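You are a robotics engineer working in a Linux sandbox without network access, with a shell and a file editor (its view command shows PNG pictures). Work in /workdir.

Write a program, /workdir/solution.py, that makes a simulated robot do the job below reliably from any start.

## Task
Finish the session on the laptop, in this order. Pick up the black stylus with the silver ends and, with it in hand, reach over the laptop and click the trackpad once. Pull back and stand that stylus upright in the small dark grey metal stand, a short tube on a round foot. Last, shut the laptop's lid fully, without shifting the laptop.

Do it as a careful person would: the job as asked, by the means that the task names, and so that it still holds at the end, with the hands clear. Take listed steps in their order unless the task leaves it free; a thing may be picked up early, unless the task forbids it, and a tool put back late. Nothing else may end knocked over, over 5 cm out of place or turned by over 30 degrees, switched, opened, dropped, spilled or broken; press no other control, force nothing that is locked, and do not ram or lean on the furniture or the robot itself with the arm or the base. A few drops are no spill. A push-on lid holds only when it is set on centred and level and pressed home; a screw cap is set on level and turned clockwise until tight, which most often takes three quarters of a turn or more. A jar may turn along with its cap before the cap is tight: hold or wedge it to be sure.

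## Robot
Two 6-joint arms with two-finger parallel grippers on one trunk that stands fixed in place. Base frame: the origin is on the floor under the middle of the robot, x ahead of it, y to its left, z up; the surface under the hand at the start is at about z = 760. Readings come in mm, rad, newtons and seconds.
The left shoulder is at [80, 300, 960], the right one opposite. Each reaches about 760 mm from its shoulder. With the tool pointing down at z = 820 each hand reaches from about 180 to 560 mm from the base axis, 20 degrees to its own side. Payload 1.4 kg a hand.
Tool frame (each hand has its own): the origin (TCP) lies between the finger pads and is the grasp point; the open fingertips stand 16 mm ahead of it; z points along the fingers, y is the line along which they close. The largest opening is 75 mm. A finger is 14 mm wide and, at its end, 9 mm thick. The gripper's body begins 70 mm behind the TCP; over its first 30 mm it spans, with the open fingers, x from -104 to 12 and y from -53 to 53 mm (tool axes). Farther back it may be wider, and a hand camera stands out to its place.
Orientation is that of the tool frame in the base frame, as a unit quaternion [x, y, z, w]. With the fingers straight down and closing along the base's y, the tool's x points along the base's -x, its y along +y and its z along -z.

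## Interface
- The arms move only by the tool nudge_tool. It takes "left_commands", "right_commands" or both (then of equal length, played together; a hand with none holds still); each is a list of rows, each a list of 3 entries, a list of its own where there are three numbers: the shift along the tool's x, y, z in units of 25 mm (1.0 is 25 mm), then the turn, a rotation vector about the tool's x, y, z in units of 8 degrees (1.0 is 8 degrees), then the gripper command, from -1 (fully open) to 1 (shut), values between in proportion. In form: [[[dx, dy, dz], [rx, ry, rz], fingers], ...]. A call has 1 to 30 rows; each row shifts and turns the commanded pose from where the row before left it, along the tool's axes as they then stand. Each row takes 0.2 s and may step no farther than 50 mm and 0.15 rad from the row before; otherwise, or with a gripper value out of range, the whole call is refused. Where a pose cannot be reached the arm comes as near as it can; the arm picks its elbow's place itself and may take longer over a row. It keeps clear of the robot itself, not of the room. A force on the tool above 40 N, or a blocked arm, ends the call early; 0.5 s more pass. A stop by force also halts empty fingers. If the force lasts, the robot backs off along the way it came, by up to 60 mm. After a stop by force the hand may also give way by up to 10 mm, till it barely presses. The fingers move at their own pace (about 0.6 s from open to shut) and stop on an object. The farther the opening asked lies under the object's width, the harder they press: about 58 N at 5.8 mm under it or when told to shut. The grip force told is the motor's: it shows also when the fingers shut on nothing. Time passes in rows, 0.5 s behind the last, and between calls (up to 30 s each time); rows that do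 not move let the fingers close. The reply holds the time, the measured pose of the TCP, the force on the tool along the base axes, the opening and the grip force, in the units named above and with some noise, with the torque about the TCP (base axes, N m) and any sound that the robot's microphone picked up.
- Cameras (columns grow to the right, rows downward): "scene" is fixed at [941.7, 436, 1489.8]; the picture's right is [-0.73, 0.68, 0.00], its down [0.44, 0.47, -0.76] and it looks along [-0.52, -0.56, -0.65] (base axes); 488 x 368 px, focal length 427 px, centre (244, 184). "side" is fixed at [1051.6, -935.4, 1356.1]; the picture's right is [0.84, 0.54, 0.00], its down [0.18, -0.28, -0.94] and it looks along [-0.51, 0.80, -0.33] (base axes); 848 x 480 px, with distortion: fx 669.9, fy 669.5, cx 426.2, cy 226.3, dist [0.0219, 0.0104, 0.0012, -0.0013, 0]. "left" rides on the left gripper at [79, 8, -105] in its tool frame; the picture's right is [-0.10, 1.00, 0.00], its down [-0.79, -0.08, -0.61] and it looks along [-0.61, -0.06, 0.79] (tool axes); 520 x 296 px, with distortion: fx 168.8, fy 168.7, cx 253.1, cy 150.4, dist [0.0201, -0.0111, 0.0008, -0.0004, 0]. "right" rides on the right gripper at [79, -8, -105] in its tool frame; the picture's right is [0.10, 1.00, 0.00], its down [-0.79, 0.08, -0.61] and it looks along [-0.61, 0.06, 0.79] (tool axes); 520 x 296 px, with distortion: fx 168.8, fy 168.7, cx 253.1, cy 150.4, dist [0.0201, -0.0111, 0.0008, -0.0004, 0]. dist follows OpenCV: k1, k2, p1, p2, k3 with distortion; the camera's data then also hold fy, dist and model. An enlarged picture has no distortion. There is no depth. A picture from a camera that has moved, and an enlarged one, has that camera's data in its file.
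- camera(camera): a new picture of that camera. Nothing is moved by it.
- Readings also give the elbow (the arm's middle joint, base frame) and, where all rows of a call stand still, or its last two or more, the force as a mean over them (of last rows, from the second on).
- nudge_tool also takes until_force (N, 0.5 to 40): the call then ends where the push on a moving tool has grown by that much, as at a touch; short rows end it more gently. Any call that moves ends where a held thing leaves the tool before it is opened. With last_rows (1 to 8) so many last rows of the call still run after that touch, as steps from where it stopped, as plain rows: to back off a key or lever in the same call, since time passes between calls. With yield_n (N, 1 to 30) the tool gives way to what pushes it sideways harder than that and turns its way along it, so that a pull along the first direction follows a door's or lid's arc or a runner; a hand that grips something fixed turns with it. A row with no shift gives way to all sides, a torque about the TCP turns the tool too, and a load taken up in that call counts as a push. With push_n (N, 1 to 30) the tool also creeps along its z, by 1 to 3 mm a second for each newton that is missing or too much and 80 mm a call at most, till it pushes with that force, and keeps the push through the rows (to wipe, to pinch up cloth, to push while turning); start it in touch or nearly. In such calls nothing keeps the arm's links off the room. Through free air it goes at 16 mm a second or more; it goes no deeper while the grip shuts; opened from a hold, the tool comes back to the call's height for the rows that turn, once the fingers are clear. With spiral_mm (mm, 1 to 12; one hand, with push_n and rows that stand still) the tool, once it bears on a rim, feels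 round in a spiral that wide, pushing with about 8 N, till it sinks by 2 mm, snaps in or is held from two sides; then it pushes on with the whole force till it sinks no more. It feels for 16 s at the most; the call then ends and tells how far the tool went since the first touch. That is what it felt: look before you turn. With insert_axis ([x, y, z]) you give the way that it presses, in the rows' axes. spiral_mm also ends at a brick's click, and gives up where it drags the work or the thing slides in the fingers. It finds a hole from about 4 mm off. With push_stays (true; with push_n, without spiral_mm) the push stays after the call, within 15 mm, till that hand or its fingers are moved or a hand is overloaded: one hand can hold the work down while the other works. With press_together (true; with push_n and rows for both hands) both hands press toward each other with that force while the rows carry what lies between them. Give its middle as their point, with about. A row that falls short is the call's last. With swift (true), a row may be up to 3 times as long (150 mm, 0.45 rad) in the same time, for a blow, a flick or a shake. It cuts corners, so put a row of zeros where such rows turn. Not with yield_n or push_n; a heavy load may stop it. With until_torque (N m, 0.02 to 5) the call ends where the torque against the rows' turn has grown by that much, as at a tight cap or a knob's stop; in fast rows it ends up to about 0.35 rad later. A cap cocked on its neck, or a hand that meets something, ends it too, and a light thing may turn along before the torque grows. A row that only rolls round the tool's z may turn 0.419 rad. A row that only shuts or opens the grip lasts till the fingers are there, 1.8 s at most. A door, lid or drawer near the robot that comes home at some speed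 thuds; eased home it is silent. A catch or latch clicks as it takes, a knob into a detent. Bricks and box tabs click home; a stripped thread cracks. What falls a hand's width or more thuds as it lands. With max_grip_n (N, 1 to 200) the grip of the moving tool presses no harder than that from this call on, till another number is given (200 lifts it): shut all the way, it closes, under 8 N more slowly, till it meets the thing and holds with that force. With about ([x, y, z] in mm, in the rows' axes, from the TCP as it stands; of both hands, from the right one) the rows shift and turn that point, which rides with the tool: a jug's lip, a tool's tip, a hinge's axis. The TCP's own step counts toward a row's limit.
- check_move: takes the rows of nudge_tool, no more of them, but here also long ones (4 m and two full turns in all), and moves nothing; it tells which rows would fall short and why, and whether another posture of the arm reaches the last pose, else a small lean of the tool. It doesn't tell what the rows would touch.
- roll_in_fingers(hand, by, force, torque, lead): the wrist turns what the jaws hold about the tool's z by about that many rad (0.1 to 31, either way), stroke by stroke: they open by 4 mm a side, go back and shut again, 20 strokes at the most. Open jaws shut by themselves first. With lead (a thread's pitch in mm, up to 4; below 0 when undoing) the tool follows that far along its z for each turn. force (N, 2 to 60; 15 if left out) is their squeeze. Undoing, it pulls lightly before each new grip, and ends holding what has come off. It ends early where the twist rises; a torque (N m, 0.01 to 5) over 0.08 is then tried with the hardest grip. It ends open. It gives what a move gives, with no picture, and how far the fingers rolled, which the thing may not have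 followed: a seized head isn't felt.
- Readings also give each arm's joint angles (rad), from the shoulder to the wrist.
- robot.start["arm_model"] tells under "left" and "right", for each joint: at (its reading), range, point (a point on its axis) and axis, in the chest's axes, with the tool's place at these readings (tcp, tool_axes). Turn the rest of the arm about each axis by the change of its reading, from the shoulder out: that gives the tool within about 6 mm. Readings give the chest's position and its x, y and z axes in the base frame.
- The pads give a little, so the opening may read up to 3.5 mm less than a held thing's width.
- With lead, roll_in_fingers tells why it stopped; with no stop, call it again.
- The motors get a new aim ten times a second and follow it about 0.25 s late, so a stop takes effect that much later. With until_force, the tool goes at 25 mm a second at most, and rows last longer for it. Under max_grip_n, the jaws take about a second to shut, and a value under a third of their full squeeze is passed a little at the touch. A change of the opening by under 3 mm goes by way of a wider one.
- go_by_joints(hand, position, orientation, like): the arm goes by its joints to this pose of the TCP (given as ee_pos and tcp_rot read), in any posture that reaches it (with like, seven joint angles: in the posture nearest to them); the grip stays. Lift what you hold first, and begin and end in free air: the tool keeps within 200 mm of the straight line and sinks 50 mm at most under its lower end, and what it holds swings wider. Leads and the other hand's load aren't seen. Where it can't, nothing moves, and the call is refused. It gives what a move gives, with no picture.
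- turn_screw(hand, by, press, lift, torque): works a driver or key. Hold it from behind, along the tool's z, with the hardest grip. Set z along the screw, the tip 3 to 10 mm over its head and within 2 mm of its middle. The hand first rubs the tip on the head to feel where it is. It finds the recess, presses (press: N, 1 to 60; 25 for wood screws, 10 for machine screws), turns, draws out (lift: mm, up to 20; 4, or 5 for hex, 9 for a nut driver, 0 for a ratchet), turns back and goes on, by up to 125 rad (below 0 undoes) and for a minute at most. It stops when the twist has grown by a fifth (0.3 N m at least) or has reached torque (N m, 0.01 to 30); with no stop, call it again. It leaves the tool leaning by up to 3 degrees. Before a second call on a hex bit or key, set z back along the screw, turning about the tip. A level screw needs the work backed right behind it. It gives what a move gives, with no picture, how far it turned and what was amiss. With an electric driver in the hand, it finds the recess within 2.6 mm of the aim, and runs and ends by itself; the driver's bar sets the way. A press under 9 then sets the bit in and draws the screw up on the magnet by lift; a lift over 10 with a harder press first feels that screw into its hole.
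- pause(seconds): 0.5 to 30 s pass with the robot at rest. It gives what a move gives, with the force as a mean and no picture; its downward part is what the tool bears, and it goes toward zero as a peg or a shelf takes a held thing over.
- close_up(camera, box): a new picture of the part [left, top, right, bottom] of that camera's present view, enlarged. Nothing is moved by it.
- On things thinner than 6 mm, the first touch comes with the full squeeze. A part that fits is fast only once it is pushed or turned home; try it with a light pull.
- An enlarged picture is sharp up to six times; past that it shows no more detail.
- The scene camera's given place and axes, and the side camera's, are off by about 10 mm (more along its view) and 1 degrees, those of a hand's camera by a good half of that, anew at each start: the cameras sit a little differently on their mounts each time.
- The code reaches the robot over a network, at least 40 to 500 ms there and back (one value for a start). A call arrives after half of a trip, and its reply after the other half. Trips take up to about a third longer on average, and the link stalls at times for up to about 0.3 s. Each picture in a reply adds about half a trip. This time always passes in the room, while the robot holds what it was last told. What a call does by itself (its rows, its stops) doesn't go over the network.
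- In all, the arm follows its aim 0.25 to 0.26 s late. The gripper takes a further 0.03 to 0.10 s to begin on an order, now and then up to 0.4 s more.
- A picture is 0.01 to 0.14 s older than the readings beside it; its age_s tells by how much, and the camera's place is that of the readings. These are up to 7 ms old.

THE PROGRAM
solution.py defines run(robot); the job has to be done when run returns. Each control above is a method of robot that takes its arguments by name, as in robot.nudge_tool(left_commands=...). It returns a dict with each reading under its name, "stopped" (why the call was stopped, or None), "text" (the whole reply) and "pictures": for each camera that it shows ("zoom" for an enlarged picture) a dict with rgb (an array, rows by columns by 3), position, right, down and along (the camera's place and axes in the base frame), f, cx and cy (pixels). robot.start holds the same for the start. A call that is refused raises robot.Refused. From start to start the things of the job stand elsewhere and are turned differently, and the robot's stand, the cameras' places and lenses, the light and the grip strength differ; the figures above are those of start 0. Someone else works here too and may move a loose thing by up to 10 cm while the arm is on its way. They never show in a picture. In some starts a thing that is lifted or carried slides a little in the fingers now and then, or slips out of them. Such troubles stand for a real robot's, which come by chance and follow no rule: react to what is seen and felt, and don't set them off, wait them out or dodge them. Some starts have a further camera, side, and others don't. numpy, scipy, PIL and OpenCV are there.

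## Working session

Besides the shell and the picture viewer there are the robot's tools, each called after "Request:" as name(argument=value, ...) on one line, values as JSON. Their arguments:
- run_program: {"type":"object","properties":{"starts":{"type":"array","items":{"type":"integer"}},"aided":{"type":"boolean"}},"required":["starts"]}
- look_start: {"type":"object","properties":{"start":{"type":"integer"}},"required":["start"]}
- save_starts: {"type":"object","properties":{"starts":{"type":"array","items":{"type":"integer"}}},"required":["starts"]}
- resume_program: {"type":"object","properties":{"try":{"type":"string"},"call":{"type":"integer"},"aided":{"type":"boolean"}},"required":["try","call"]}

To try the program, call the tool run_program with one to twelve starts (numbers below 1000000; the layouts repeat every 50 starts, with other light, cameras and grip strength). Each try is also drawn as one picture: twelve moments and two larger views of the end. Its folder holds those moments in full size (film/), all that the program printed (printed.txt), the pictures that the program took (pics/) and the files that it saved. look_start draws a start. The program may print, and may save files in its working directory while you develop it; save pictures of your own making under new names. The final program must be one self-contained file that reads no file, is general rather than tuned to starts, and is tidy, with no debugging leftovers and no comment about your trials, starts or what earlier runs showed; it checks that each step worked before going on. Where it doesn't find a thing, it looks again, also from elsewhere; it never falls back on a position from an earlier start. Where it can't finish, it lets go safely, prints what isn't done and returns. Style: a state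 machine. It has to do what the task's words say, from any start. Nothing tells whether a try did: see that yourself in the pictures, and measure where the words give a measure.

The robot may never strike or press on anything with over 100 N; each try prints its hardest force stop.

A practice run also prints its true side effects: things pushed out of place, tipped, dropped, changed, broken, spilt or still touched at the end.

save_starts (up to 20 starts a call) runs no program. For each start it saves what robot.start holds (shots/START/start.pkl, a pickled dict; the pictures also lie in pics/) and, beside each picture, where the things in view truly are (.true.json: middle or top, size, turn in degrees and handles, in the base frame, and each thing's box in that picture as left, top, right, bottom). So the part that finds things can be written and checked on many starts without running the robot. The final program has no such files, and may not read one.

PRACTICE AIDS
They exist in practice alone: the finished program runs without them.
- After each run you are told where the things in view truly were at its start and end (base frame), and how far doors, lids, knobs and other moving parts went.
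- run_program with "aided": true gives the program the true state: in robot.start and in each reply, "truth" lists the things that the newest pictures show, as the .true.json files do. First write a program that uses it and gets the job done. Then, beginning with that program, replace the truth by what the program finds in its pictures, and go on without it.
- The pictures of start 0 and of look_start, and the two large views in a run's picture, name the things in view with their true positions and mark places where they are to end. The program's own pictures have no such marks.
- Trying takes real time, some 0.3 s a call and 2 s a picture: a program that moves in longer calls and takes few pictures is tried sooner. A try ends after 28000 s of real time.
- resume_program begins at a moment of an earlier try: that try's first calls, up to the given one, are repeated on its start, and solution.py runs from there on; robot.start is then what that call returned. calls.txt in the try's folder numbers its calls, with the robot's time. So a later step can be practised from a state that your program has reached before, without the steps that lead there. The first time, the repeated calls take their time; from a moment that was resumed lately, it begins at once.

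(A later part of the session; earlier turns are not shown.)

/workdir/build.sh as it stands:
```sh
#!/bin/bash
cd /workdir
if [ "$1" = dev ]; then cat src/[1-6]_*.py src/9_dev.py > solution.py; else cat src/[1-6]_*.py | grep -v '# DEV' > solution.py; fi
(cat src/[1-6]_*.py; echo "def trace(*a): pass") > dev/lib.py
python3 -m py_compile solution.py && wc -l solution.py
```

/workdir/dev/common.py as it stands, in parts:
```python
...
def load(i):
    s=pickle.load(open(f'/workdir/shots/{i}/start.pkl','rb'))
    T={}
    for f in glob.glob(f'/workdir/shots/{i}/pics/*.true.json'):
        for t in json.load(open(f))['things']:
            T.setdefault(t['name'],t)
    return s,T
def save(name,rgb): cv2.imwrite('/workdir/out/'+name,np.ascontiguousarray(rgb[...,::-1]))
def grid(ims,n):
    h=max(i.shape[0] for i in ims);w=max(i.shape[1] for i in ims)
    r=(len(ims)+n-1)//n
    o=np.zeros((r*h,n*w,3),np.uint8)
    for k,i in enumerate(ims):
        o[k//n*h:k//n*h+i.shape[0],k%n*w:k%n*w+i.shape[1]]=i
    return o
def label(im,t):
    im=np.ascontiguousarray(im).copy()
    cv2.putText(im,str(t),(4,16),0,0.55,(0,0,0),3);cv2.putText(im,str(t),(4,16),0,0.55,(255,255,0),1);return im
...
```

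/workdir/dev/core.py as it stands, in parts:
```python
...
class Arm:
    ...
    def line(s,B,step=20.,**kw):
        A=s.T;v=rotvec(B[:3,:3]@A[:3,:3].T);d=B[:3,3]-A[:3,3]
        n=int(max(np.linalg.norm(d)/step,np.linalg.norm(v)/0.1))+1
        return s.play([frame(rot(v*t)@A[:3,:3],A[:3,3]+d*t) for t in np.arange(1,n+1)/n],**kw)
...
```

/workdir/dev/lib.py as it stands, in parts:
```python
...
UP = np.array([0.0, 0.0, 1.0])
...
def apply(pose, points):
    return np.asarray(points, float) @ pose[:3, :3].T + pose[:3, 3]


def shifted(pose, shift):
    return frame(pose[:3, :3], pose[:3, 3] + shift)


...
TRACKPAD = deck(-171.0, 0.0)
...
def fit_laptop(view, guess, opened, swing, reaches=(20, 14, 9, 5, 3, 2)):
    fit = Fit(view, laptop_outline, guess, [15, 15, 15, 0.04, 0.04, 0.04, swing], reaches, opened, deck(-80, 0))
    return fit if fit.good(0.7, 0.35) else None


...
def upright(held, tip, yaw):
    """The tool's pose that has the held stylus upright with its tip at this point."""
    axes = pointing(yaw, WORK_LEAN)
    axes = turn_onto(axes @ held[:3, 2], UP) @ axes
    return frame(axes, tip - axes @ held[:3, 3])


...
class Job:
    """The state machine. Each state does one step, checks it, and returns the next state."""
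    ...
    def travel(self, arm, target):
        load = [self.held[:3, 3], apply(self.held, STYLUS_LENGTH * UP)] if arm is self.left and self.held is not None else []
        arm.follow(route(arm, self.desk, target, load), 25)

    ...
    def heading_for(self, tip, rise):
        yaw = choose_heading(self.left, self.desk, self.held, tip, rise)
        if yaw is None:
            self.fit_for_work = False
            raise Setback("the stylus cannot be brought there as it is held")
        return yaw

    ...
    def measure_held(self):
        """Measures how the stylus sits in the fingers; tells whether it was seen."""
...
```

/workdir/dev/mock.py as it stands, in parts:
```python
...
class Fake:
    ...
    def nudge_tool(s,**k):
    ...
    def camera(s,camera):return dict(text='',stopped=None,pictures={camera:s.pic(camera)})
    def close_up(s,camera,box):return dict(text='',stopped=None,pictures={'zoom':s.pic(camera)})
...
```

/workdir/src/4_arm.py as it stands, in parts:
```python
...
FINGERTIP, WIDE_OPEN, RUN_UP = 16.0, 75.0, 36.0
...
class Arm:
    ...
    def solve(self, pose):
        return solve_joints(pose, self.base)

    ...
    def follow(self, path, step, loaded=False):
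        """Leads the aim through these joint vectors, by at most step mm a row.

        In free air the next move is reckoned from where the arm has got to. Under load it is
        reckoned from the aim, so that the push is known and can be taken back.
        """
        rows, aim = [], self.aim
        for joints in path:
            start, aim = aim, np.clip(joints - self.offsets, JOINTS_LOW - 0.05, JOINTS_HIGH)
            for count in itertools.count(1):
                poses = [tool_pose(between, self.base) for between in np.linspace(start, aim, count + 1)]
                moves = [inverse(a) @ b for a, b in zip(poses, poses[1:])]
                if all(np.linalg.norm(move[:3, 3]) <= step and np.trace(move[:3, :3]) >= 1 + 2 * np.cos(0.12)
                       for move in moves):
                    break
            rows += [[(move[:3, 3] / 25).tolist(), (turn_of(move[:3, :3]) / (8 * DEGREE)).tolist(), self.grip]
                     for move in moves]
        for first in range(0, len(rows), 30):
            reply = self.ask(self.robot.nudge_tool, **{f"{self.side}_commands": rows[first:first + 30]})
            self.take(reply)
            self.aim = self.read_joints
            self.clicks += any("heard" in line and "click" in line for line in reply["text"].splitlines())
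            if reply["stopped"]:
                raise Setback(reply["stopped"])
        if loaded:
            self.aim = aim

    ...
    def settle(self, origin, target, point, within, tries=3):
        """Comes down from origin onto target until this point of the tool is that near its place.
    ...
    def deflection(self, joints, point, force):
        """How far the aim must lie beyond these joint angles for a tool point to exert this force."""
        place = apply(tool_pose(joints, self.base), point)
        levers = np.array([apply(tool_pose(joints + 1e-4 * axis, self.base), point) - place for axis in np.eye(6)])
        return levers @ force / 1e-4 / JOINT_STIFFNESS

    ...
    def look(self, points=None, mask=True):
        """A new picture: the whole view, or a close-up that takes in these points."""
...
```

View /workdir/out/a.png

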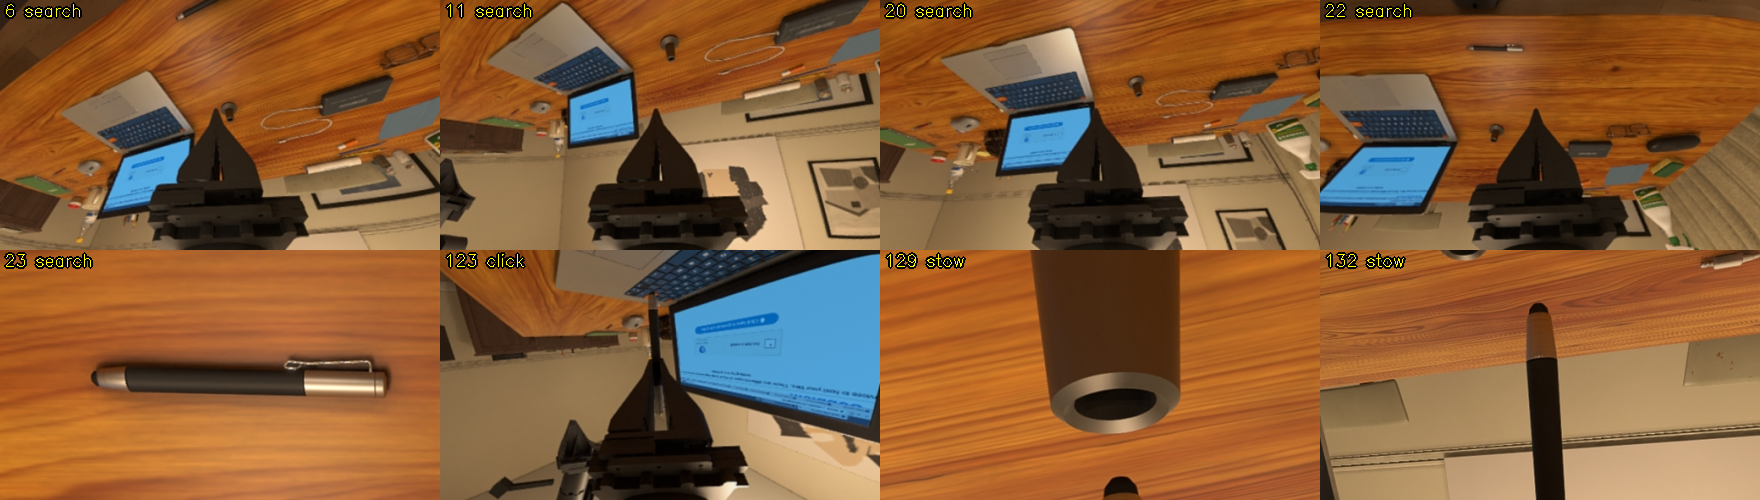

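```bash
cd /workdir/dev && python3 - <<'EOF'
from common import *
L=pickle.load(open('/workdir/runs/015_start14/log.pkl','rb'))
M=pickle.load(open('/workdir/runs/015_start13/log.pkl','rb'))
idx=[i for i,l in enumerate(L) if l['state']=='locate_lid']
ims=[label(cv2.resize(L[i]['pic']['rgb'],(520,296),interpolation=cv2.INTER_AREA),f"14:{i} {L[i]['state']}") for i in (5,idx[-1])]
ims+=[label(cv2.resize(M[i]['pic']['rgb'],(520,296),interpolation=cv2.INTER_AREA),f"13:{i} {M[i]['state']}") for i in (16,22,46,54)]
save('a.png',grid(ims,3))
print(L[129]['pic']['rgb'].shape, L[129]['pic']['f'])
EOF
```

```text
(295, 520, 3) 930.7
```

View /workdir/out/a.png

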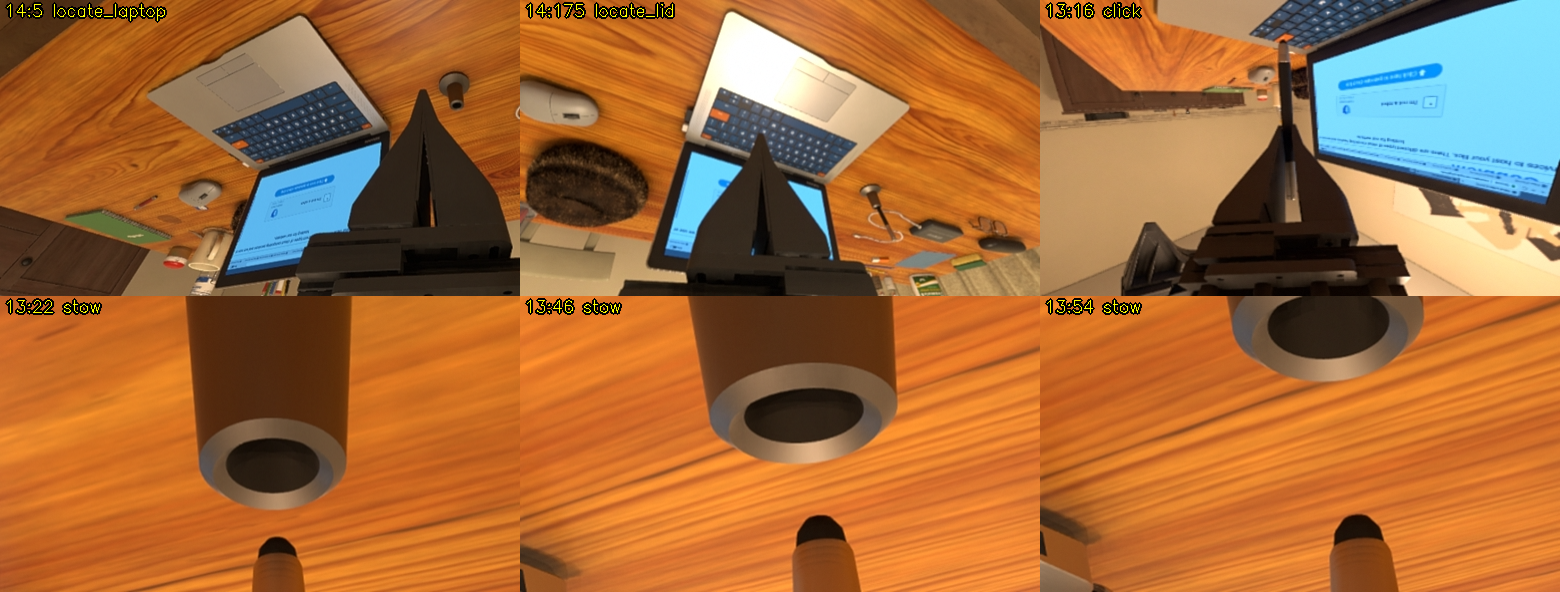

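```bash
cd /workdir && sed -n '173,178p' runs/015_start14/calls.txt | cut -c1-140; cat > solution.py <<'EOF'
import pickle
def run(robot):
    out=[robot.camera(camera='left')['pictures']['left']]
    for box in ([300,60,520,185],[205,120,292,169],[205,160,292,209],[110,40,400,205]):
        out.append(robot.close_up(camera='left',box=box)['pictures']['zoom'])
    pickle.dump([dict(p) for p in out],open('exp.pkl','wb'))
EOF
```

```text
173 231.8 s nudge_tool
174 236.0 s nudge_tool
175 239.2 s nudge_tool
176 241.1 s nudge_tool
177 242.8 s nudge_tool
178 247.1 s nudge_tool
```

Request:
resume_program(try="015_start14", call=177)

```text
start 14: the program ran to its end; ended at 238 s after 5 calls; force stops 0; side effects: stylus is still touched; picture: runs/016_start14/film.png
truly, at the start (base frame, mm): stylus middle [280.0, 237.0, 765.0], turned 88.0 degrees; trackpad middle [385.0, -100.0, 768.0], slid to -0.0 (shut 0.0, open 1.0); stylus stand top [524.0, 197.0, 768.0], turned -162.0 degrees; laptop lid middle [577.0, -100.0, 880.0], turned to 95.7 degrees (shut 0.0, open 105.0); right arrow key middle [442.0, -229.0, 771.0], slid to -0.0 (shut 0.0, open 1.0); down arrow key middle [442.0, -210.0, 771.0], slid to -0.0 (shut 0.0, open 1.0); up arrow key middle [451.0, -210.0, 771.0], slid to -0.0 (shut 0.0, open 1.0); right shift key middle [466.0, -217.0, 771.0], slid to -0.0 (shut 0.0, open 1.0); enter key middle [485.0, -221.0, 772.0], slid to -0.0 (shut 0.0, open 1.0); left arrow key middle [442.0, -190.0, 771.0], slid to -0.0 (shut 0.0, open 1.0); memory card middle [512.0, -258.0, 769.0], turned 0.0 degrees; backslash key middle [504.0, -229.0, 772.0], slid to -0.0 (shut 0.0, open 1.0); slash key middle [466.0, -186.0, 771.0], slid to -0.0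 (shut 0.0, open 1.0); quote key middle [485.0, -195.0, 772.0], slid to -0.0 (shut 0.0, open 1.0); right ctrl key middle [447.0, -171.0, 771.0], slid to -0.0 (shut 0.0, open 1.0); right bracket key middle [504.0, -210.0, 772.0], slid to -0.0 (shut 0.0, open 1.0)
truly, at the end (base frame, mm): stylus middle [387.0, -99.0, 883.0], turned -89.0 degrees; trackpad middle [385.0, -100.0, 768.0], slid to -0.0 (shut 0.0, open 1.0); stylus stand top [524.0, 197.0, 768.0], turned -162.0 degrees; laptop lid middle [577.0, -100.0, 880.0], turned to 95.7 degrees (shut 0.0, open 105.0); space bar middle [447.0, -76.0, 771.0], slid to -0.0 (shut 0.0, open 1.0); right alt key middle [447.0, -133.0, 771.0], slid to -0.0 (shut 0.0, open 1.0); letter b key middle [466.0, -90.0, 771.0], slid to -0.0 (shut 0.0, open 1.0); letter v key middle [466.0, -71.0, 771.0], slid to -0.0 (shut 0.0, open 1.0); letter n key middle [466.0, -110.0, 771.0], slid to -0.0 (shut 0.0, open 1.0); laptop middle [450.0, -100.0, 767.0], turned -90.0 degrees; menu key middle [447.0, -152.0, 771.0], slid to -0.0 (shut 0.0, open 1.0); letter c key middle [466.0, -52.0, 771.0], slid to -0.0 (shut 0.0, open 1.0); letter m key middle [466.0, -129.0, 771.0], slid to -0.0 (shut 0.0, open 1.0); left alt key middle [447.0, -19.0, 771.0], slid to -0.0 (shut 0.0, open 1.0); letter x key middle [466.0, -33.0, 771.0], slid to -0.0 (shut 0.0, open 1.0); comma key middle [466.0, -148.0, 771.0], slid to -0.0 (shut 0.0, open 1.0)
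truly, parts that move: trackpad slides from 0 (shut) to 1 (open) mm: -0 at the start, -0 to -0 on the way, -0 at the end; laptop lid turns from 0 (shut) to 105 (open) degrees: 95.7 at the start, 95.7 to 95.7 on the way, 95.7 at the end; right arrow key slides from 0 (shut) to 1 (open) mm: -0 at the start, -0 to -0 on the way, -0 at the end; down arrow key slides from 0 (shut) to 1 (open) mm: -0 at the start, -0 to -0 on the way, -0 at the end; up arrow key slides from 0 (shut) to 1 (open) mm: -0 at the start, -0 to -0 on the way, -0 at the end; right shift key slides from 0 (shut) to 1 (open) mm: -0 at the start, -0 to -0 on the way, -0 at the end; enter key slides from 0 (shut) to 1 (open) mm: -0 at the start, -0 to -0 on the way, -0 at the end; left arrow key slides from 0 (shut) to 1 (open) mm: -0 at the start, -0 to -0 on the way, -0 at the end
```

```bash
cd /workdir/dev && cat ../runs/016_start14/calls.txt | tail -3; python3 - <<'EOF'
from common import *
E=pickle.load(open('/workdir/runs/016_start14/exp.pkl','rb'))
L=pickle.load(open('/workdir/runs/015_start14/log.pkl','rb'))
ims=[cv2.resize(p['rgb'],(520,296)) for p in E]
ims.append(cv2.resize(L[123]['pic']['rgb'][60:185,300:520],(520,296),interpolation=cv2.INTER_CUBIC))
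save('a.png',grid(ims,3))
EOF
```

```text
180 236.7 s close_up
181 237.2 s close_up
182 237.7 s close_up
```

View /workdir/out/a.png

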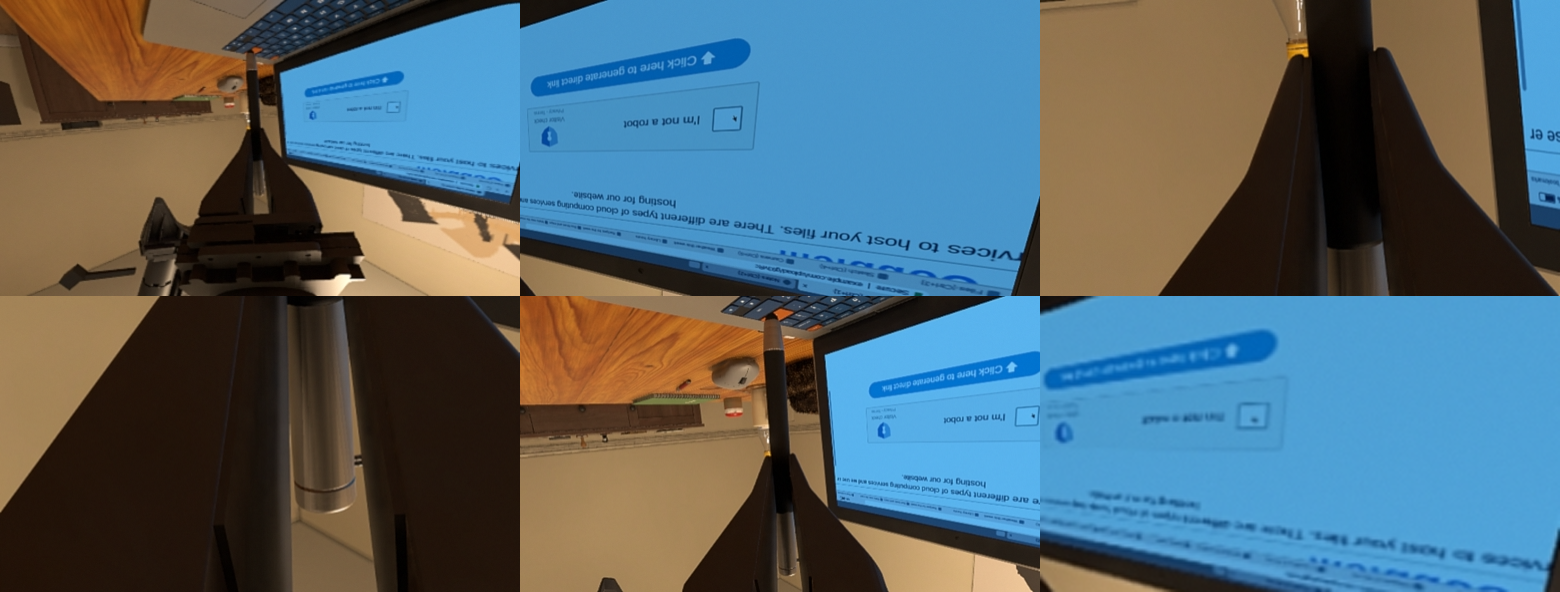

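```bash
cd /workdir && for d in runs/009* runs/01[0-5]*; do t=$d/trace.txt; [ -f $t ] && echo "$(basename $d) $(awk '/== click/{f=1} /== stow/{f=0} f' $t | grep -E 'press|heard| tip \[.*pad' | sed -E 's/.*heard: (.*)/<\1>/; s/^[0-9]+ p[0-9]+ press ([0-9.]+) tip \[[^ ]+ [^ ]+ ([^ ]+)\] true \[[^ ]+ [^ ]+ ([^ ]+)\] F \[[^ ]+ [^ ]+ ([^ ]+)\] pad ([^ ]+).*/f\1:z\2,F\4,p\5/; s/^[0-9]+ p[0-9]+ tip \[[^ ]+ [^ ]+ ([^ ]+)\].* F \[[^ ]+ [^ ]+ ([^ ]+)\].*/pad\1,F\2/' | tr '\n' ' ')"; done | cut -c1-170; python3 - <<'EOF'
import json
t=json.load(open('/workdir/shots/14/pics/000_scene.true.json'))['things']
print([x for x in t if x['name']=='trackpad'])
EOF
```

```text
009_start2 pad774.1,F1.9 <click> f4.50:z772.4,F5.2,p0.60 
010_start0 pad779.6,F1.3 <click> f4.50:z776.1,F5.8,p0.60 
010_start1 pad770.4,F2.1 <click> f4.50:z767.9,F7.3,p0.60 
010_start12 pad772.1,F3.4 <click> f4.50:z769.1,F4.6,p0.60 
012_start16 pad773.3,F3.1 f0.00:z774.1,F2.2,p-0.00 <click> f4.50:z770.7,F5.3,p0.60 
012_start27 pad772.6,F0.6 f0.00:z772.4,F2.2,p-0.00 <click> f4.50:z769.3,F5.8,p0.60 
012_start3 pad774.8,F3.4 f0.00:z775.1,F2.7,p-0.00 <click> f4.50:z772.3,F3.7,p0.60 
012_start30 
013_start18 pad767.4,F2.5 f0.00:z767.5,F2.9,p-0.00 <click> f4.50:z764.2,F5.7,p0.60 
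013_start28 pad775.2,F2.1 f0.00:z776.7,F2.1,p-0.00 <click> f4.50:z773.3,F6.3,p0.60 
013_start30 
013_start31 pad771.6,F2.5 f0.00:z771.2,F2.5,p-0.00 <click> f4.50:z768.9,F5.4,p0.60 
013_start36 pad773.6,F2.5 f0.00:z774.5,F1.8,p-0.00 <click> f4.50:z771.9,F4.8,p0.60 
013_start38 pad772.1,F2.5 f0.00:z772.4,F2.1,p-0.00 <click> f4.50:z769.8,F6.5,p0.60 
014_start18 pad774.4,F2.9 f0.00:z774.9,F2.8,p-0.00 <click> f4.50:z772.4,F6.2,p0.60 
014_start30 pad774.5,F2.1 f0.00:z775.4,F-1.4,p-0.00 <click> f4.50:z772.8,F5.8,p0.60 
014_start31 pad772.8,F1.8 f0.00:z773.1,F2.6,p-0.00 <click> f4.50:z770.4,F4.0,p0.60 
014_start4 pad771.5,F3.0 f0.00:z771.9,F2.1,p-0.00 <click> f4.50:z769.3,F4.7,p0.60 
014_start5 pad772.7,F2.6 f0.00:z773.3,F1.7,p-0.00 <click> f4.50:z770.6,F6.0,p0.60 
014_start6 pad773.4,F2.1 f0.00:z774.0,F1.3,p-0.00 <click> f4.50:z770.5,F5.6,p0.60 
015_start10 pad774.7,F2.8 f0.00:z775.6,F2.9,p-0.00 <click> f4.50:z772.7,F5.4,p0.60 
015_start11 pad772.8,F3.8 f0.00:z774.1,F2.2,p-0.00 <click> f4.50:z771.4,F7.2,p0.60 
015_start13 pad776.1,F2.1 f0.00:z777.2,F2.8,p-0.00 <click> f4.50:z774.2,F5.6,p0.60 
015_start14 pad776.4,F2.0 <click> f0.00:z777.5,F3.3,p-0.00 
015_start15 pad775.0,F2.0 f0.00:z775.1,F2.3,p-0.00 <click> f4.50:z772.5,F5.7,p0.60 
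015_start7 pad774.7,F2.9 f0.00:z775.6,F1.4,p-0.00 <click> f4.50:z772.7,F7.4,p0.60 
015_start8 pad778.0,F2.2 f0.00:z778.5,F2.2,p-0.00 <click> f4.50:z775.4,F5.5,p0.60 
015_start9 pad773.7,F2.8 f0.00:z774.4,F1.6,p-0.00 <click> f4.50:z771.3,F7.7,p0.60 
[{'name': 'trackpad', 'centre': [385.0, -100.0, 768.0], 'handles': [[385.0, -100.0, 769.0]], 'moves': 'slides', 'axis': [0.03, 0.0, -1.0], 'now': -0.0, 'shut_open': [0.0, 1.0], 'box': [174, 271, 242, 327]}]
```

```bash
cd /workdir && cat > solution.py <<'EOF'
import numpy as np
from scipy.spatial.transform import Rotation
def run(robot):
    R=Rotation.from_quat(robot.start['left_tcp_rot']).as_matrix(); d=R.T@[0,0,-1.]
    def go(mm,step):
        n=int(np.ceil(abs(mm)/step)); rows=[[(d*mm/n/25).tolist(),[0,0,0],1.0]]*n; out=[]
        for i in range(0,n,30):
            r=robot.nudge_tool(left_commands=rows[i:i+30])
            pad=[t['now'] for t in r['truth'] if t['name']=='trackpad']
            out.append('%s z%.1f p%s'%([l[7:] for l in r['text'].split('\n') if 'heard' in l],r['left_ee_pos'][2],pad))
        return ' '.join(out)
    z0=robot.start['left_ee_pos'][2]; print('z0',z0)
    print('first',go(17,1.5))
    for step in (3,3,2,2,1.5,1.5,1.5,1,1,0.7,0.7,0.4):
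        u=go(-25,6); go(14,3)
        print(step,go(11,step),'| up',u[:12])
EOF
```

```text
(no output)
```

Request:
resume_program(try="015_start14", call=174, aided=true)

```text
start 14: the program ran to its end; ended at 312 s after 37 calls; force stops 0; side effects: stylus is still touched; picture: runs/017_start14/film.png
truly, at the start (base frame, mm): stylus middle [280.0, 237.0, 765.0], turned 88.0 degrees; trackpad middle [385.0, -100.0, 768.0], slid to -0.0 (shut 0.0, open 1.0); stylus stand top [524.0, 197.0, 768.0], turned -162.0 degrees; laptop lid middle [577.0, -100.0, 880.0], turned to 95.7 degrees (shut 0.0, open 105.0); right arrow key middle [442.0, -229.0, 771.0], slid to -0.0 (shut 0.0, open 1.0); down arrow key middle [442.0, -210.0, 771.0], slid to -0.0 (shut 0.0, open 1.0); up arrow key middle [451.0, -210.0, 771.0], slid to -0.0 (shut 0.0, open 1.0); right shift key middle [466.0, -217.0, 771.0], slid to -0.0 (shut 0.0, open 1.0); enter key middle [485.0, -221.0, 772.0], slid to -0.0 (shut 0.0, open 1.0); left arrow key middle [442.0, -190.0, 771.0], slid to -0.0 (shut 0.0, open 1.0); memory card middle [512.0, -258.0, 769.0], turned 0.0 degrees; backslash key middle [504.0, -229.0, 772.0], slid to -0.0 (shut 0.0, open 1.0); slash key middle [466.0, -186.0, 771.0], slid to -0.0 (shut 0.0, open 1.0); quote key middle [485.0, -195.0, 772.0], slid to -0.0 (shut 0.0, open 1.0); right ctrl key middle [447.0, -171.0, 771.0], slid to -0.0 (shut 0.0, open 1.0); right bracket key middle [504.0, -210.0, 772.0], slid to -0.0 (shut 0.0, open 1.0)
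truly, at the end (base frame, mm): stylus middle [385.0, -99.0, 830.0], turned 177.0 degrees; trackpad middle [385.0, -100.0, 768.0], slid to -0.0 (shut 0.0, open 1.0); stylus stand top [524.0, 197.0, 768.0], turned -162.0 degrees; laptop lid middle [577.0, -100.0, 880.0], turned to 95.7 degrees (shut 0.0, open 105.0); space bar middle [447.0, -76.0, 771.0], slid to -0.0 (shut 0.0, open 1.0); right alt key middle [447.0, -133.0, 771.0], slid to -0.0 (shut 0.0, open 1.0); letter b key middle [466.0, -90.0, 771.0], slid to -0.0 (shut 0.0, open 1.0); laptop middle [450.0, -100.0, 767.0], turned -90.0 degrees; letter v key middle [466.0, -71.0, 771.0], slid to -0.0 (shut 0.0, open 1.0); letter n key middle [466.0, -110.0, 771.0], slid to -0.0 (shut 0.0, open 1.0); menu key middle [447.0, -152.0, 771.0], slid to -0.0 (shut 0.0, open 1.0); letter c key middle [466.0, -52.0, 771.0], slid to -0.0 (shut 0.0, open 1.0); letter m key middle [466.0, -129.0, 771.0], slid to -0.0 (shut 0.0, open 1.0); left alt key middle [447.0, -19.0, 771.0], slid to -0.0 (shut 0.0, open 1.0); letter x key middle [466.0, -33.0, 771.0], slid to -0.0 (shut 0.0, open 1.0); comma key middle [466.0, -148.0, 771.0], slid to -0.0 (shut 0.0, open 1.0)
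truly, parts that move: trackpad slides from 0 (shut) to 1 (open) mm: -0 at the start, -0 to -0 on the way, -0 at the end; laptop lid turns from 0 (shut) to 105 (open) degrees: 95.7 at the start, 95.7 to 95.7 on the way, 95.7 at the end; right arrow key slides from 0 (shut) to 1 (open) mm: -0 at the start, -0 to -0 on the way, -0 at the end; down arrow key slides from 0 (shut) to 1 (open) mm: -0 at the start, -0 to -0 on the way, -0 at the end; up arrow key slides from 0 (shut) to 1 (open) mm: -0 at the start, -0 to -0 on the way, -0 at the end; right shift key slides from 0 (shut) to 1 (open) mm: -0 at the start, -0 to -0 on the way, -0 at the end; enter key slides from 0 (shut) to 1 (open) mm: -0 at the start, -0 to -0 on the way, -0 at the end; left arrow key slides from 0 (shut) to 1 (open) mm: -0 at the start, -0 to -0 on the way, -0 at the end
z0 871.1
first [] z854.9 p[-0.0]
3 [] z854.9 p[-0.0] | up [] z867.5 p[
3 [] z854.8 p[-0.0] | up [] z865.8 p[
2 [] z855.3 p[-0.0] | up [] z865.6 p[
2 [] z854.8 p[-0.0] | up [] z866.1 p[
1.5 [] z855.2 p[-0.0] | up [] z866.8 p[
1.5 [] z854.5 p[-0.0] | up [] z868.0 p[
1.5 [] z854.8 p[-0.0] | up [] z868.4 p[
1 [] z854.4 p[-0.0] | up [] z867.1 p[
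1 [] z854.7 p[-0.0] | up [] z867.2 p[
0.7 [] z854.7 p[-0.0] | up [] z866.1 p[
0.7 [] z854.6 p[-0.0] | up [] z866.8 p[
0.4 [] z854.6 p[-0.0] | up [] z865.5 p[
```

```bash
cd /workdir && cat > solution.py <<'EOF'
import numpy as np
from scipy.spatial.transform import Rotation
def run(robot):
    R=Rotation.from_quat(robot.start['left_tcp_rot']).as_matrix(); d=R.T@[0,0,-1.]
    row=lambda mm:[(d*mm/25).tolist(),[0,0,0],1.0]
    robot.nudge_tool(left_commands=[row(-3)]*3)
    for step in (4,4,4,3,3,3,2,2,2,2,1.5,1.5,1.5,1.5,1.5,1.5,1.3,1.3):
        robot.nudge_tool(left_commands=[row(3)]*7)
        n=int(round(34/step))
        r=robot.nudge_tool(left_commands=[row(34/n)]*n+[row(0)]+[row(-55/3)]*3)
        print(step,[l[7:] for l in r['text'].split('\n') if 'heard' in l],r['stopped'],r['left_ee_pos'][2],end=' | ')
EOF
```

```text
(no output)
```

Request:
resume_program(try="015_start14", call=174)

```text
start 14: the program ran to its end; ended at 364 s after 37 calls; force stops 0; side effects: stylus is still touched; picture: runs/018_start14/film.png
truly, at the start (base frame, mm): stylus middle [280.0, 237.0, 765.0], turned 88.0 degrees; trackpad middle [385.0, -100.0, 768.0], slid to -0.0 (shut 0.0, open 1.0); stylus stand top [524.0, 197.0, 768.0], turned -162.0 degrees; laptop lid middle [577.0, -100.0, 880.0], turned to 95.7 degrees (shut 0.0, open 105.0); right arrow key middle [442.0, -229.0, 771.0], slid to -0.0 (shut 0.0, open 1.0); down arrow key middle [442.0, -210.0, 771.0], slid to -0.0 (shut 0.0, open 1.0); up arrow key middle [451.0, -210.0, 771.0], slid to -0.0 (shut 0.0, open 1.0); right shift key middle [466.0, -217.0, 771.0], slid to -0.0 (shut 0.0, open 1.0); enter key middle [485.0, -221.0, 772.0], slid to -0.0 (shut 0.0, open 1.0);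 left arrow key middle [442.0, -190.0, 771.0], slid to -0.0 (shut 0.0, open 1.0); memory card middle [512.0, -258.0, 769.0], turned 0.0 degrees; backslash key middle [504.0, -229.0, 772.0], slid to -0.0 (shut 0.0, open 1.0); slash key middle [466.0, -186.0, 771.0], slid to -0.0 (shut 0.0, open 1.0); quote key middle [485.0, -195.0, 772.0], slid to -0.0 (shut 0.0, open 1.0); right ctrl key middle [447.0, -171.0, 771.0], slid to -0.0 (shut 0.0, open 1.0); right bracket key middle [504.0, -210.0, 772.0], slid to -0.0 (shut 0.0, open 1.0)
truly, at the end (base frame, mm): stylus middle [371.0, -96.0, 842.0], turned -108.0 degrees; trackpad middle [385.0, -100.0, 768.0], slid to -0.0 (shut 0.0, open 1.0); stylus stand top [524.0, 197.0, 768.0], turned -162.0 degrees; laptop lid middle [578.0, -100.0, 880.0], turned to 96.1 degrees (shut 0.0, open 105.0); space bar middle [447.0, -76.0, 771.0], slid to -0.0 (shut 0.0, open 1.0); right alt key middle [447.0, -133.0, 771.0], slid to -0.0 (shut 0.0, open 1.0); letter b key middle [466.0, -90.0, 771.0], slid to -0.0 (shut 0.0, open 1.0); laptop middle [450.0, -100.0, 767.0], turned -90.0 degrees; letter v key middle [466.0, -71.0, 771.0], slid to -0.0 (shut 0.0, open 1.0); letter n key middle [466.0, -110.0, 771.0], slid to -0.0 (shut 0.0, open 1.0); menu key middle [447.0, -152.0, 771.0], slid to -0.0 (shut 0.0, open 1.0); left alt key middle [447.0, -19.0, 771.0], slid to -0.0 (shut 0.0, open 1.0); letter c key middle [466.0, -52.0, 771.0], slid to -0.0 (shut 0.0, open 1.0); letter m key middle [466.0, -129.0, 771.0], slid to -0.0 (shut 0.0, open 1.0); letter x key middle [466.0, -33.0, 771.0], slid to -0.0 (shut 0.0, open 1.0); right ctrl key middle [447.0, -171.0, 771.0], slid to -0.0 (shut 0.0, open 1.0)
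truly, parts that move: trackpad slides from 0 (shut) to 1 (open) mm: -0 at the start, -0 to -0 on the way, -0 at the end; laptop lid turns from 0 (shut) to 105 (open) degrees: 95.7 at the start, 95.7 to 96.1 on the way, 96.1 at the end; right arrow key slides from 0 (shut) to 1 (open) mm: -0 at the start, -0 to -0 on the way, -0 at the end; down arrow key slides from 0 (shut) to 1 (open) mm: -0 at the start, -0 to -0 on the way, -0 at the end; up arrow key slides from 0 (shut) to 1 (open) mm: -0 at the start, -0 to -0 on the way, -0 at the end; right shift key slides from 0 (shut) to 1 (open) mm: -0 at the start, -0 to -0 on the way, -0 at the end; enter key slides from 0 (shut) to 1 (open) mm: -0 at the start, -0 to -0 on the way, -0 at the end; left arrow key slides from 0 (shut) to 1 (open) mm: -0 at the start, -0 to -0 on the way, -0 at the end
4 ['click'] None 866.0 | 4 ['click'] None 870.8 | 4 ['click'] None 866.0 | 3 ['click'] None 869.0 | 3 ['click'] None 866.1 | 3 ['click, click'] None 868.8 | 2 ['click'] None 868.4 | 2 ['click'] None 869.6 | 2 ['click'] None 864.0 | 2 ['click, click'] None 863.2 | 1.5 ['click'] None 869.0 | 1.5 ['click'] None 869.5 | 1.5 ['click'] None 865.5 | 1.5 ['click, click'] None 865.8 | 1.5 ['click'] None 864.5 | 1.5 ['click'] None 864.3 | 1.3 ['click'] None 868.4 | 1.3 ['click, click'] None 868.2 |
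```

```bash
cd /workdir
python3 - <<'EOF'
p='/workdir/src/4_arm.py'; s=open(p).read()
s=s.replace('''self.clicks += any("heard" in line and "click" in line for line in reply["text"].splitlines())''','''self.clicks += sum(line.count("click") for line in reply["text"].splitlines() if "heard" in line)''')
open(p,'w').write(s)
EOF
./build.sh dev && cat >> solution.py <<'EOF'
def test_click(self):
    arm, desk = self.left, self.desk
    pad = apply(desk.laptop, TRACKPAD); yaw = self.heading_for(pad, 55)
    self.travel(arm, upright(self.held, pad + 50 * UP, yaw)); self.measure_held()
    fit = fit_laptop(self.look(), desk.laptop, desk.opened, 0.01)
    pad, tip = apply(fit.pose, TRACKPAD), self.held[:3, 3]
    over, touching = upright(self.held, pad + 18 * UP, yaw), arm.solve(upright(self.held, pad, yaw))
    V = {'now': ((0, 4.5, 6.5), 1.5), 'fine': ((0, 1, 2, 3, 4.5, 6.5), 1.5), 'fast': ((4.5, 6.5), 4), 'slow': ((0, 4.5, 6.5), 0.6)}
    res = {k: [] for k in V}
    for rep in range(12):
        for k, (forces, step) in V.items():
            c0 = arm.clicks
            arm.settle(shifted(over, RUN_UP * UP), over, tip, 3, 1)
            for force in forces:
                arm.follow([touching + arm.deflection(touching, tip, -force * UP)], step, loaded=True)
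                if arm.clicks > c0: break
            c1 = arm.clicks
            arm.follow([touching, arm.solve(over)], 6)
            res[k].append('%g:%d%s' % (force, c1 - c0, '+' * (arm.clicks - c1)))
    for k in V: print(k, *res[k])
    self.measure_held(); print(self.held[:3, 3], arm.opening)
    raise RuntimeError('end')
Job.click = test_click
EOF
```

```text
1406 solution.py
```

Request:
run_program(starts=[8,11])

```text
start 8: the program ran to its end; ended at 1166 s after 271 calls; force stops 0; side effects: stylus is still touched; picture: runs/019_start8/film.png
truly, at the start (base frame, mm): stylus middle [321.0, 193.0, 765.0], turned 28.0 degrees; trackpad middle [435.0, -150.0, 768.0], slid to -0.0 (shut 0.0, open 1.0); stylus stand top [556.0, 243.0, 768.0], turned -82.0 degrees; laptop lid middle [627.0, -150.0, 880.0], turned to 95.7 degrees (shut 0.0, open 105.0); right arrow key middle [492.0, -279.0, 771.0], slid to -0.0 (shut 0.0, open 1.0); down arrow key middle [492.0, -260.0, 771.0], slid to -0.0 (shut 0.0, open 1.0); up arrow key middle [501.0, -260.0, 771.0], slid to -0.0 (shut 0.0, open 1.0); left arrow key middle [492.0, -240.0, 771.0], slid to -0.0 (shut 0.0, open 1.0); right shift key middle [516.0, -267.0, 771.0], slid to -0.0 (shut 0.0, open 1.0); right ctrl key middle [497.0, -221.0, 771.0], slid to -0.0 (shut 0.0, open 1.0); slash key middle [516.0, -236.0, 771.0], slid to -0.0 (shut 0.0, open 1.0); enter key middle [535.0, -271.0, 772.0], slid to -0.0 (shut 0.0, open 1.0); menu key middle [497.0, -202.0, 771.0], slid to -0.0 (shut 0.0, open 1.0); full stop key middle [516.0, -217.0, 771.0], slid to -0.0 (shut 0.0, open 1.0); quote key middle [535.0, -245.0, 772.0], slid to -0.0 (shut 0.0, open 1.0); right alt key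 middle [497.0, -183.0, 771.0], slid to -0.0 (shut 0.0, open 1.0)
truly, at the end (base frame, mm): stylus middle [440.0, -151.0, 829.0], turned -48.0 degrees; trackpad middle [435.0, -150.0, 768.0], slid to -0.0 (shut 0.0, open 1.0); stylus stand top [556.0, 243.0, 768.0], turned -82.0 degrees; laptop lid middle [637.0, -150.0, 878.0], turned to 101.2 degrees (shut 0.0, open 105.0); space bar middle [497.0, -126.0, 771.0], slid to -0.0 (shut 0.0, open 1.0); right alt key middle [497.0, -183.0, 771.0], slid to -0.0 (shut 0.0, open 1.0); letter b key middle [516.0, -141.0, 771.0], slid to -0.0 (shut 0.0, open 1.0); laptop middle [500.0, -150.0, 767.0], turned -90.0 degrees; letter n key middle [516.0, -160.0, 771.0], slid to -0.0 (shut 0.0, open 1.0); letter v key middle [516.0, -122.0, 771.0], slid to -0.0 (shut 0.0, open 1.0); menu key middle [497.0, -203.0, 771.0], slid to -0.0 (shut 0.0, open 1.0); letter m key middle [516.0, -179.0, 771.0], slid to -0.0 (shut 0.0, open 1.0); letter c key middle [516.0, -102.0, 771.0], slid to -0.0 (shut 0.0, open 1.0); left alt key middle [497.0, -69.0, 771.0], slid to -0.0 (shut 0.0, open 1.0); comma key middle [516.0, -198.0, 771.0], slid to -0.0 (shut 0.0, open 1.0); right ctrl key middle [497.0, -222.0, 771.0], slid to -0.0 (shut 0.0, open 1.0)
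truly, parts that move: trackpad slides from 0 (shut) to 1 (open) mm: -0 at the start, -0 to 0.6 on the way, -0 at the end; laptop lid turns from 0 (shut) to 105 (open) degrees: 95.7 at the start, 95.7 to 101.2 on the way, 101.2 at the end; right arrow key slides from 0 (shut) to 1 (open) mm: -0 at the start, -0 to -0 on the way, -0 at the end; down arrow key slides from 0 (shut) to 1 (open) mm: -0 at the start, -0 to -0 on the way, -0 at the end; up arrow key slides from 0 (shut) to 1 (open) mm: -0 at the start, -0 to -0 on the way, -0 at the end; left arrow key slides from 0 (shut) to 1 (open) mm: -0 at the start, -0 to -0 on the way, -0 at the end; right shift key slides from 0 (shut) to 1 (open) mm: -0 at the start, -0 to -0 on the way, -0 at the end; right ctrl key slides from 0 (shut) to 1 (open) mm: -0 at the start, -0 to -0 on the way, -0 at the end
now 4.5:1 4.5:1 4.5:1 4.5:1 4.5:1 4.5:1 4.5:1 4.5:1 4.5:1 4.5:1 4.5:1 4.5:1
fine 2:1 2:1 2:1 2:1 2:1 2:1 2:1 2:1 2:1 2:1 1:1+ 1:1
fast 4.5:1 4.5:1 4.5:1 4.5:1 4.5:1 4.5:1 4.5:1 4.5:1 4.5:1 4.5:1 4.5:1 4.5:1
slow 4.5:1 6.5:0 4.5:1 4.5:1 4.5:1 4.5:1 4.5:1 4.5:1 4.5:1 4.5:1+ 4.5:1 0:1
[68.54861817 -0.12920816 28.99413052] 7.9
Traceback (most recent call last):
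  File "solution.py", line 1400, in run
    TAP.job = Job(TAP); TAP.job.run()
                        ~~~~~~~~~~~^^
  File "solution.py", line 952, in run
    state = state()
  File "solution.py", line 1428, in test_click
    raise RuntimeError('end')
RuntimeError: end

start 11: the program ran to its end; ended at 1095 s after 275 calls; force stops 0; side effects: stylus is still touched; picture: runs/019_start11/film.png
truly, at the start (base frame, mm): stylus middle [382.0, 254.0, 765.0], turned 93.0 degrees; trackpad middle [435.0, -100.0, 768.0], slid to -0.0 (shut 0.0, open 1.0); stylus stand top [535.0, 271.0, 768.0], turned -111.0 degrees; laptop lid middle [627.0, -100.0, 880.0], turned to 95.7 degrees (shut 0.0, open 105.0); right arrow key middle [492.0, -229.0, 771.0], slid to -0.0 (shut 0.0, open 1.0); down arrow key middle [492.0, -210.0, 771.0], slid to -0.0 (shut 0.0, open 1.0); up arrow key middle [501.0, -210.0, 771.0], slid to -0.0 (shut 0.0, open 1.0); left arrow key middle [492.0, -190.0, 771.0], slid to -0.0 (shut 0.0, open 1.0); right shift key middle [516.0, -217.0, 771.0], slid to -0.0 (shut 0.0, open 1.0); stylus stand middle [535.0, 271.0, 785.0], turned -111.0 degrees; enter key middle [535.0, -221.0, 772.0], slid to -0.0 (shut 0.0, open 1.0); right ctrl key middle [497.0, -171.0, 771.0], slid to -0.0 (shut 0.0, open 1.0); slash key middle [516.0, -186.0, 771.0], slid to -0.0 (shut 0.0, open 1.0); quote key middle [535.0, -195.0, 772.0], slid to -0.0 (shut 0.0, open 1.0); memory card middle [562.0, -258.0, 769.0], turned 0.0 degrees; backslash key middle [554.0, -229.0, 772.0], slid to -0.0 (shut 0.0, open 1.0)
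truly, at the end (base frame, mm): stylus middle [434.0, -98.0, 833.0], turned -68.0 degrees; trackpad middle [435.0, -100.0, 768.0], slid to -0.0 (shut 0.0, open 1.0); stylus stand top [535.0, 271.0, 768.0], turned -111.0 degrees; laptop lid middle [636.0, -100.0, 878.0], turned to 100.4 degrees (shut 0.0, open 105.0); space bar middle [497.0, -76.0, 771.0], slid to -0.0 (shut 0.0, open 1.0); right alt key middle [497.0, -133.0, 771.0], slid to -0.0 (shut 0.0, open 1.0); letter b key middle [516.0, -91.0, 771.0], slid to -0.0 (shut 0.0, open 1.0); laptop middle [500.0, -100.0, 767.0], turned -90.0 degrees; letter n key middle [516.0, -110.0, 771.0], slid to -0.0 (shut 0.0, open 1.0); letter v key middle [516.0, -72.0, 771.0], slid to -0.0 (shut 0.0, open 1.0); menu key middle [497.0, -152.0, 771.0], slid to -0.0 (shut 0.0, open 1.0); letter m key middle [516.0, -129.0, 771.0], slid to -0.0 (shut 0.0, open 1.0); letter c key middle [516.0, -52.0, 771.0], slid to -0.0 (shut 0.0, open 1.0); left alt key middle [497.0, -19.0, 771.0], slid to -0.0 (shut 0.0, open 1.0); comma key middle [516.0, -148.0, 771.0], slid to -0.0 (shut 0.0, open 1.0); letter x key middle [516.0, -33.0, 771.0], slid to -0.0 (shut 0.0, open 1.0)
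truly, parts that move: trackpad slides from 0 (shut) to 1 (open) mm: -0 at the start, -0 to 0.6 on the way, -0 at the end; laptop lid turns from 0 (shut) to 105 (open) degrees: 95.7 at the start, 95.7 to 100.4 on the way, 100.4 at the end; right arrow key slides from 0 (shut) to 1 (open) mm: -0 at the start, -0 to -0 on the way, -0 at the end; down arrow key slides from 0 (shut) to 1 (open) mm: -0 at the start, -0 to -0 on the way, -0 at the end; up arrow key slides from 0 (shut) to 1 (open) mm: -0 at the start, -0 to -0 on the way, -0 at the end; left arrow key slides from 0 (shut) to 1 (open) mm: -0 at the start, -0 to -0 on the way, -0 at the end; right shift key slides from 0 (shut) to 1 (open) mm: -0 at the start, -0 to -0 on the way, -0 at the end; enter key slides from 0 (shut) to 1 (open) mm: -0 at the start, -0 to -0 on the way, -0 at the end
now 4.5:1 4.5:1 4.5:1 4.5:1 4.5:1 4.5:1 4.5:1 4.5:1 4.5:1 4.5:1 4.5:1 4.5:1
fine 2:1 2:1 2:1 2:1 2:1 2:1 2:1 2:1 2:1 2:1 2:1 2:1
fast 4.5:1 4.5:1 4.5:2 4.5:1 4.5:1 4.5:1 4.5:1 4.5:1 4.5:2 4.5:1 4.5:1 4.5:1
slow 4.5:1 4.5:1 4.5:1 4.5:1 4.5:1 4.5:1 4.5:1 4.5:1 4.5:1 4.5:1 4.5:1 4.5:1
[59.7535938   1.21436954 39.11662131] 7.9
Traceback (most recent call last):
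  File "solution.py", line 1400, in run
    TAP.job = Job(TAP); TAP.job.run()
                        ~~~~~~~~~~~^^
  File "solution.py", line 952, in run
    state = state()
  File "solution.py", line 1428, in test_click
    raise RuntimeError('end')
RuntimeError: end
```

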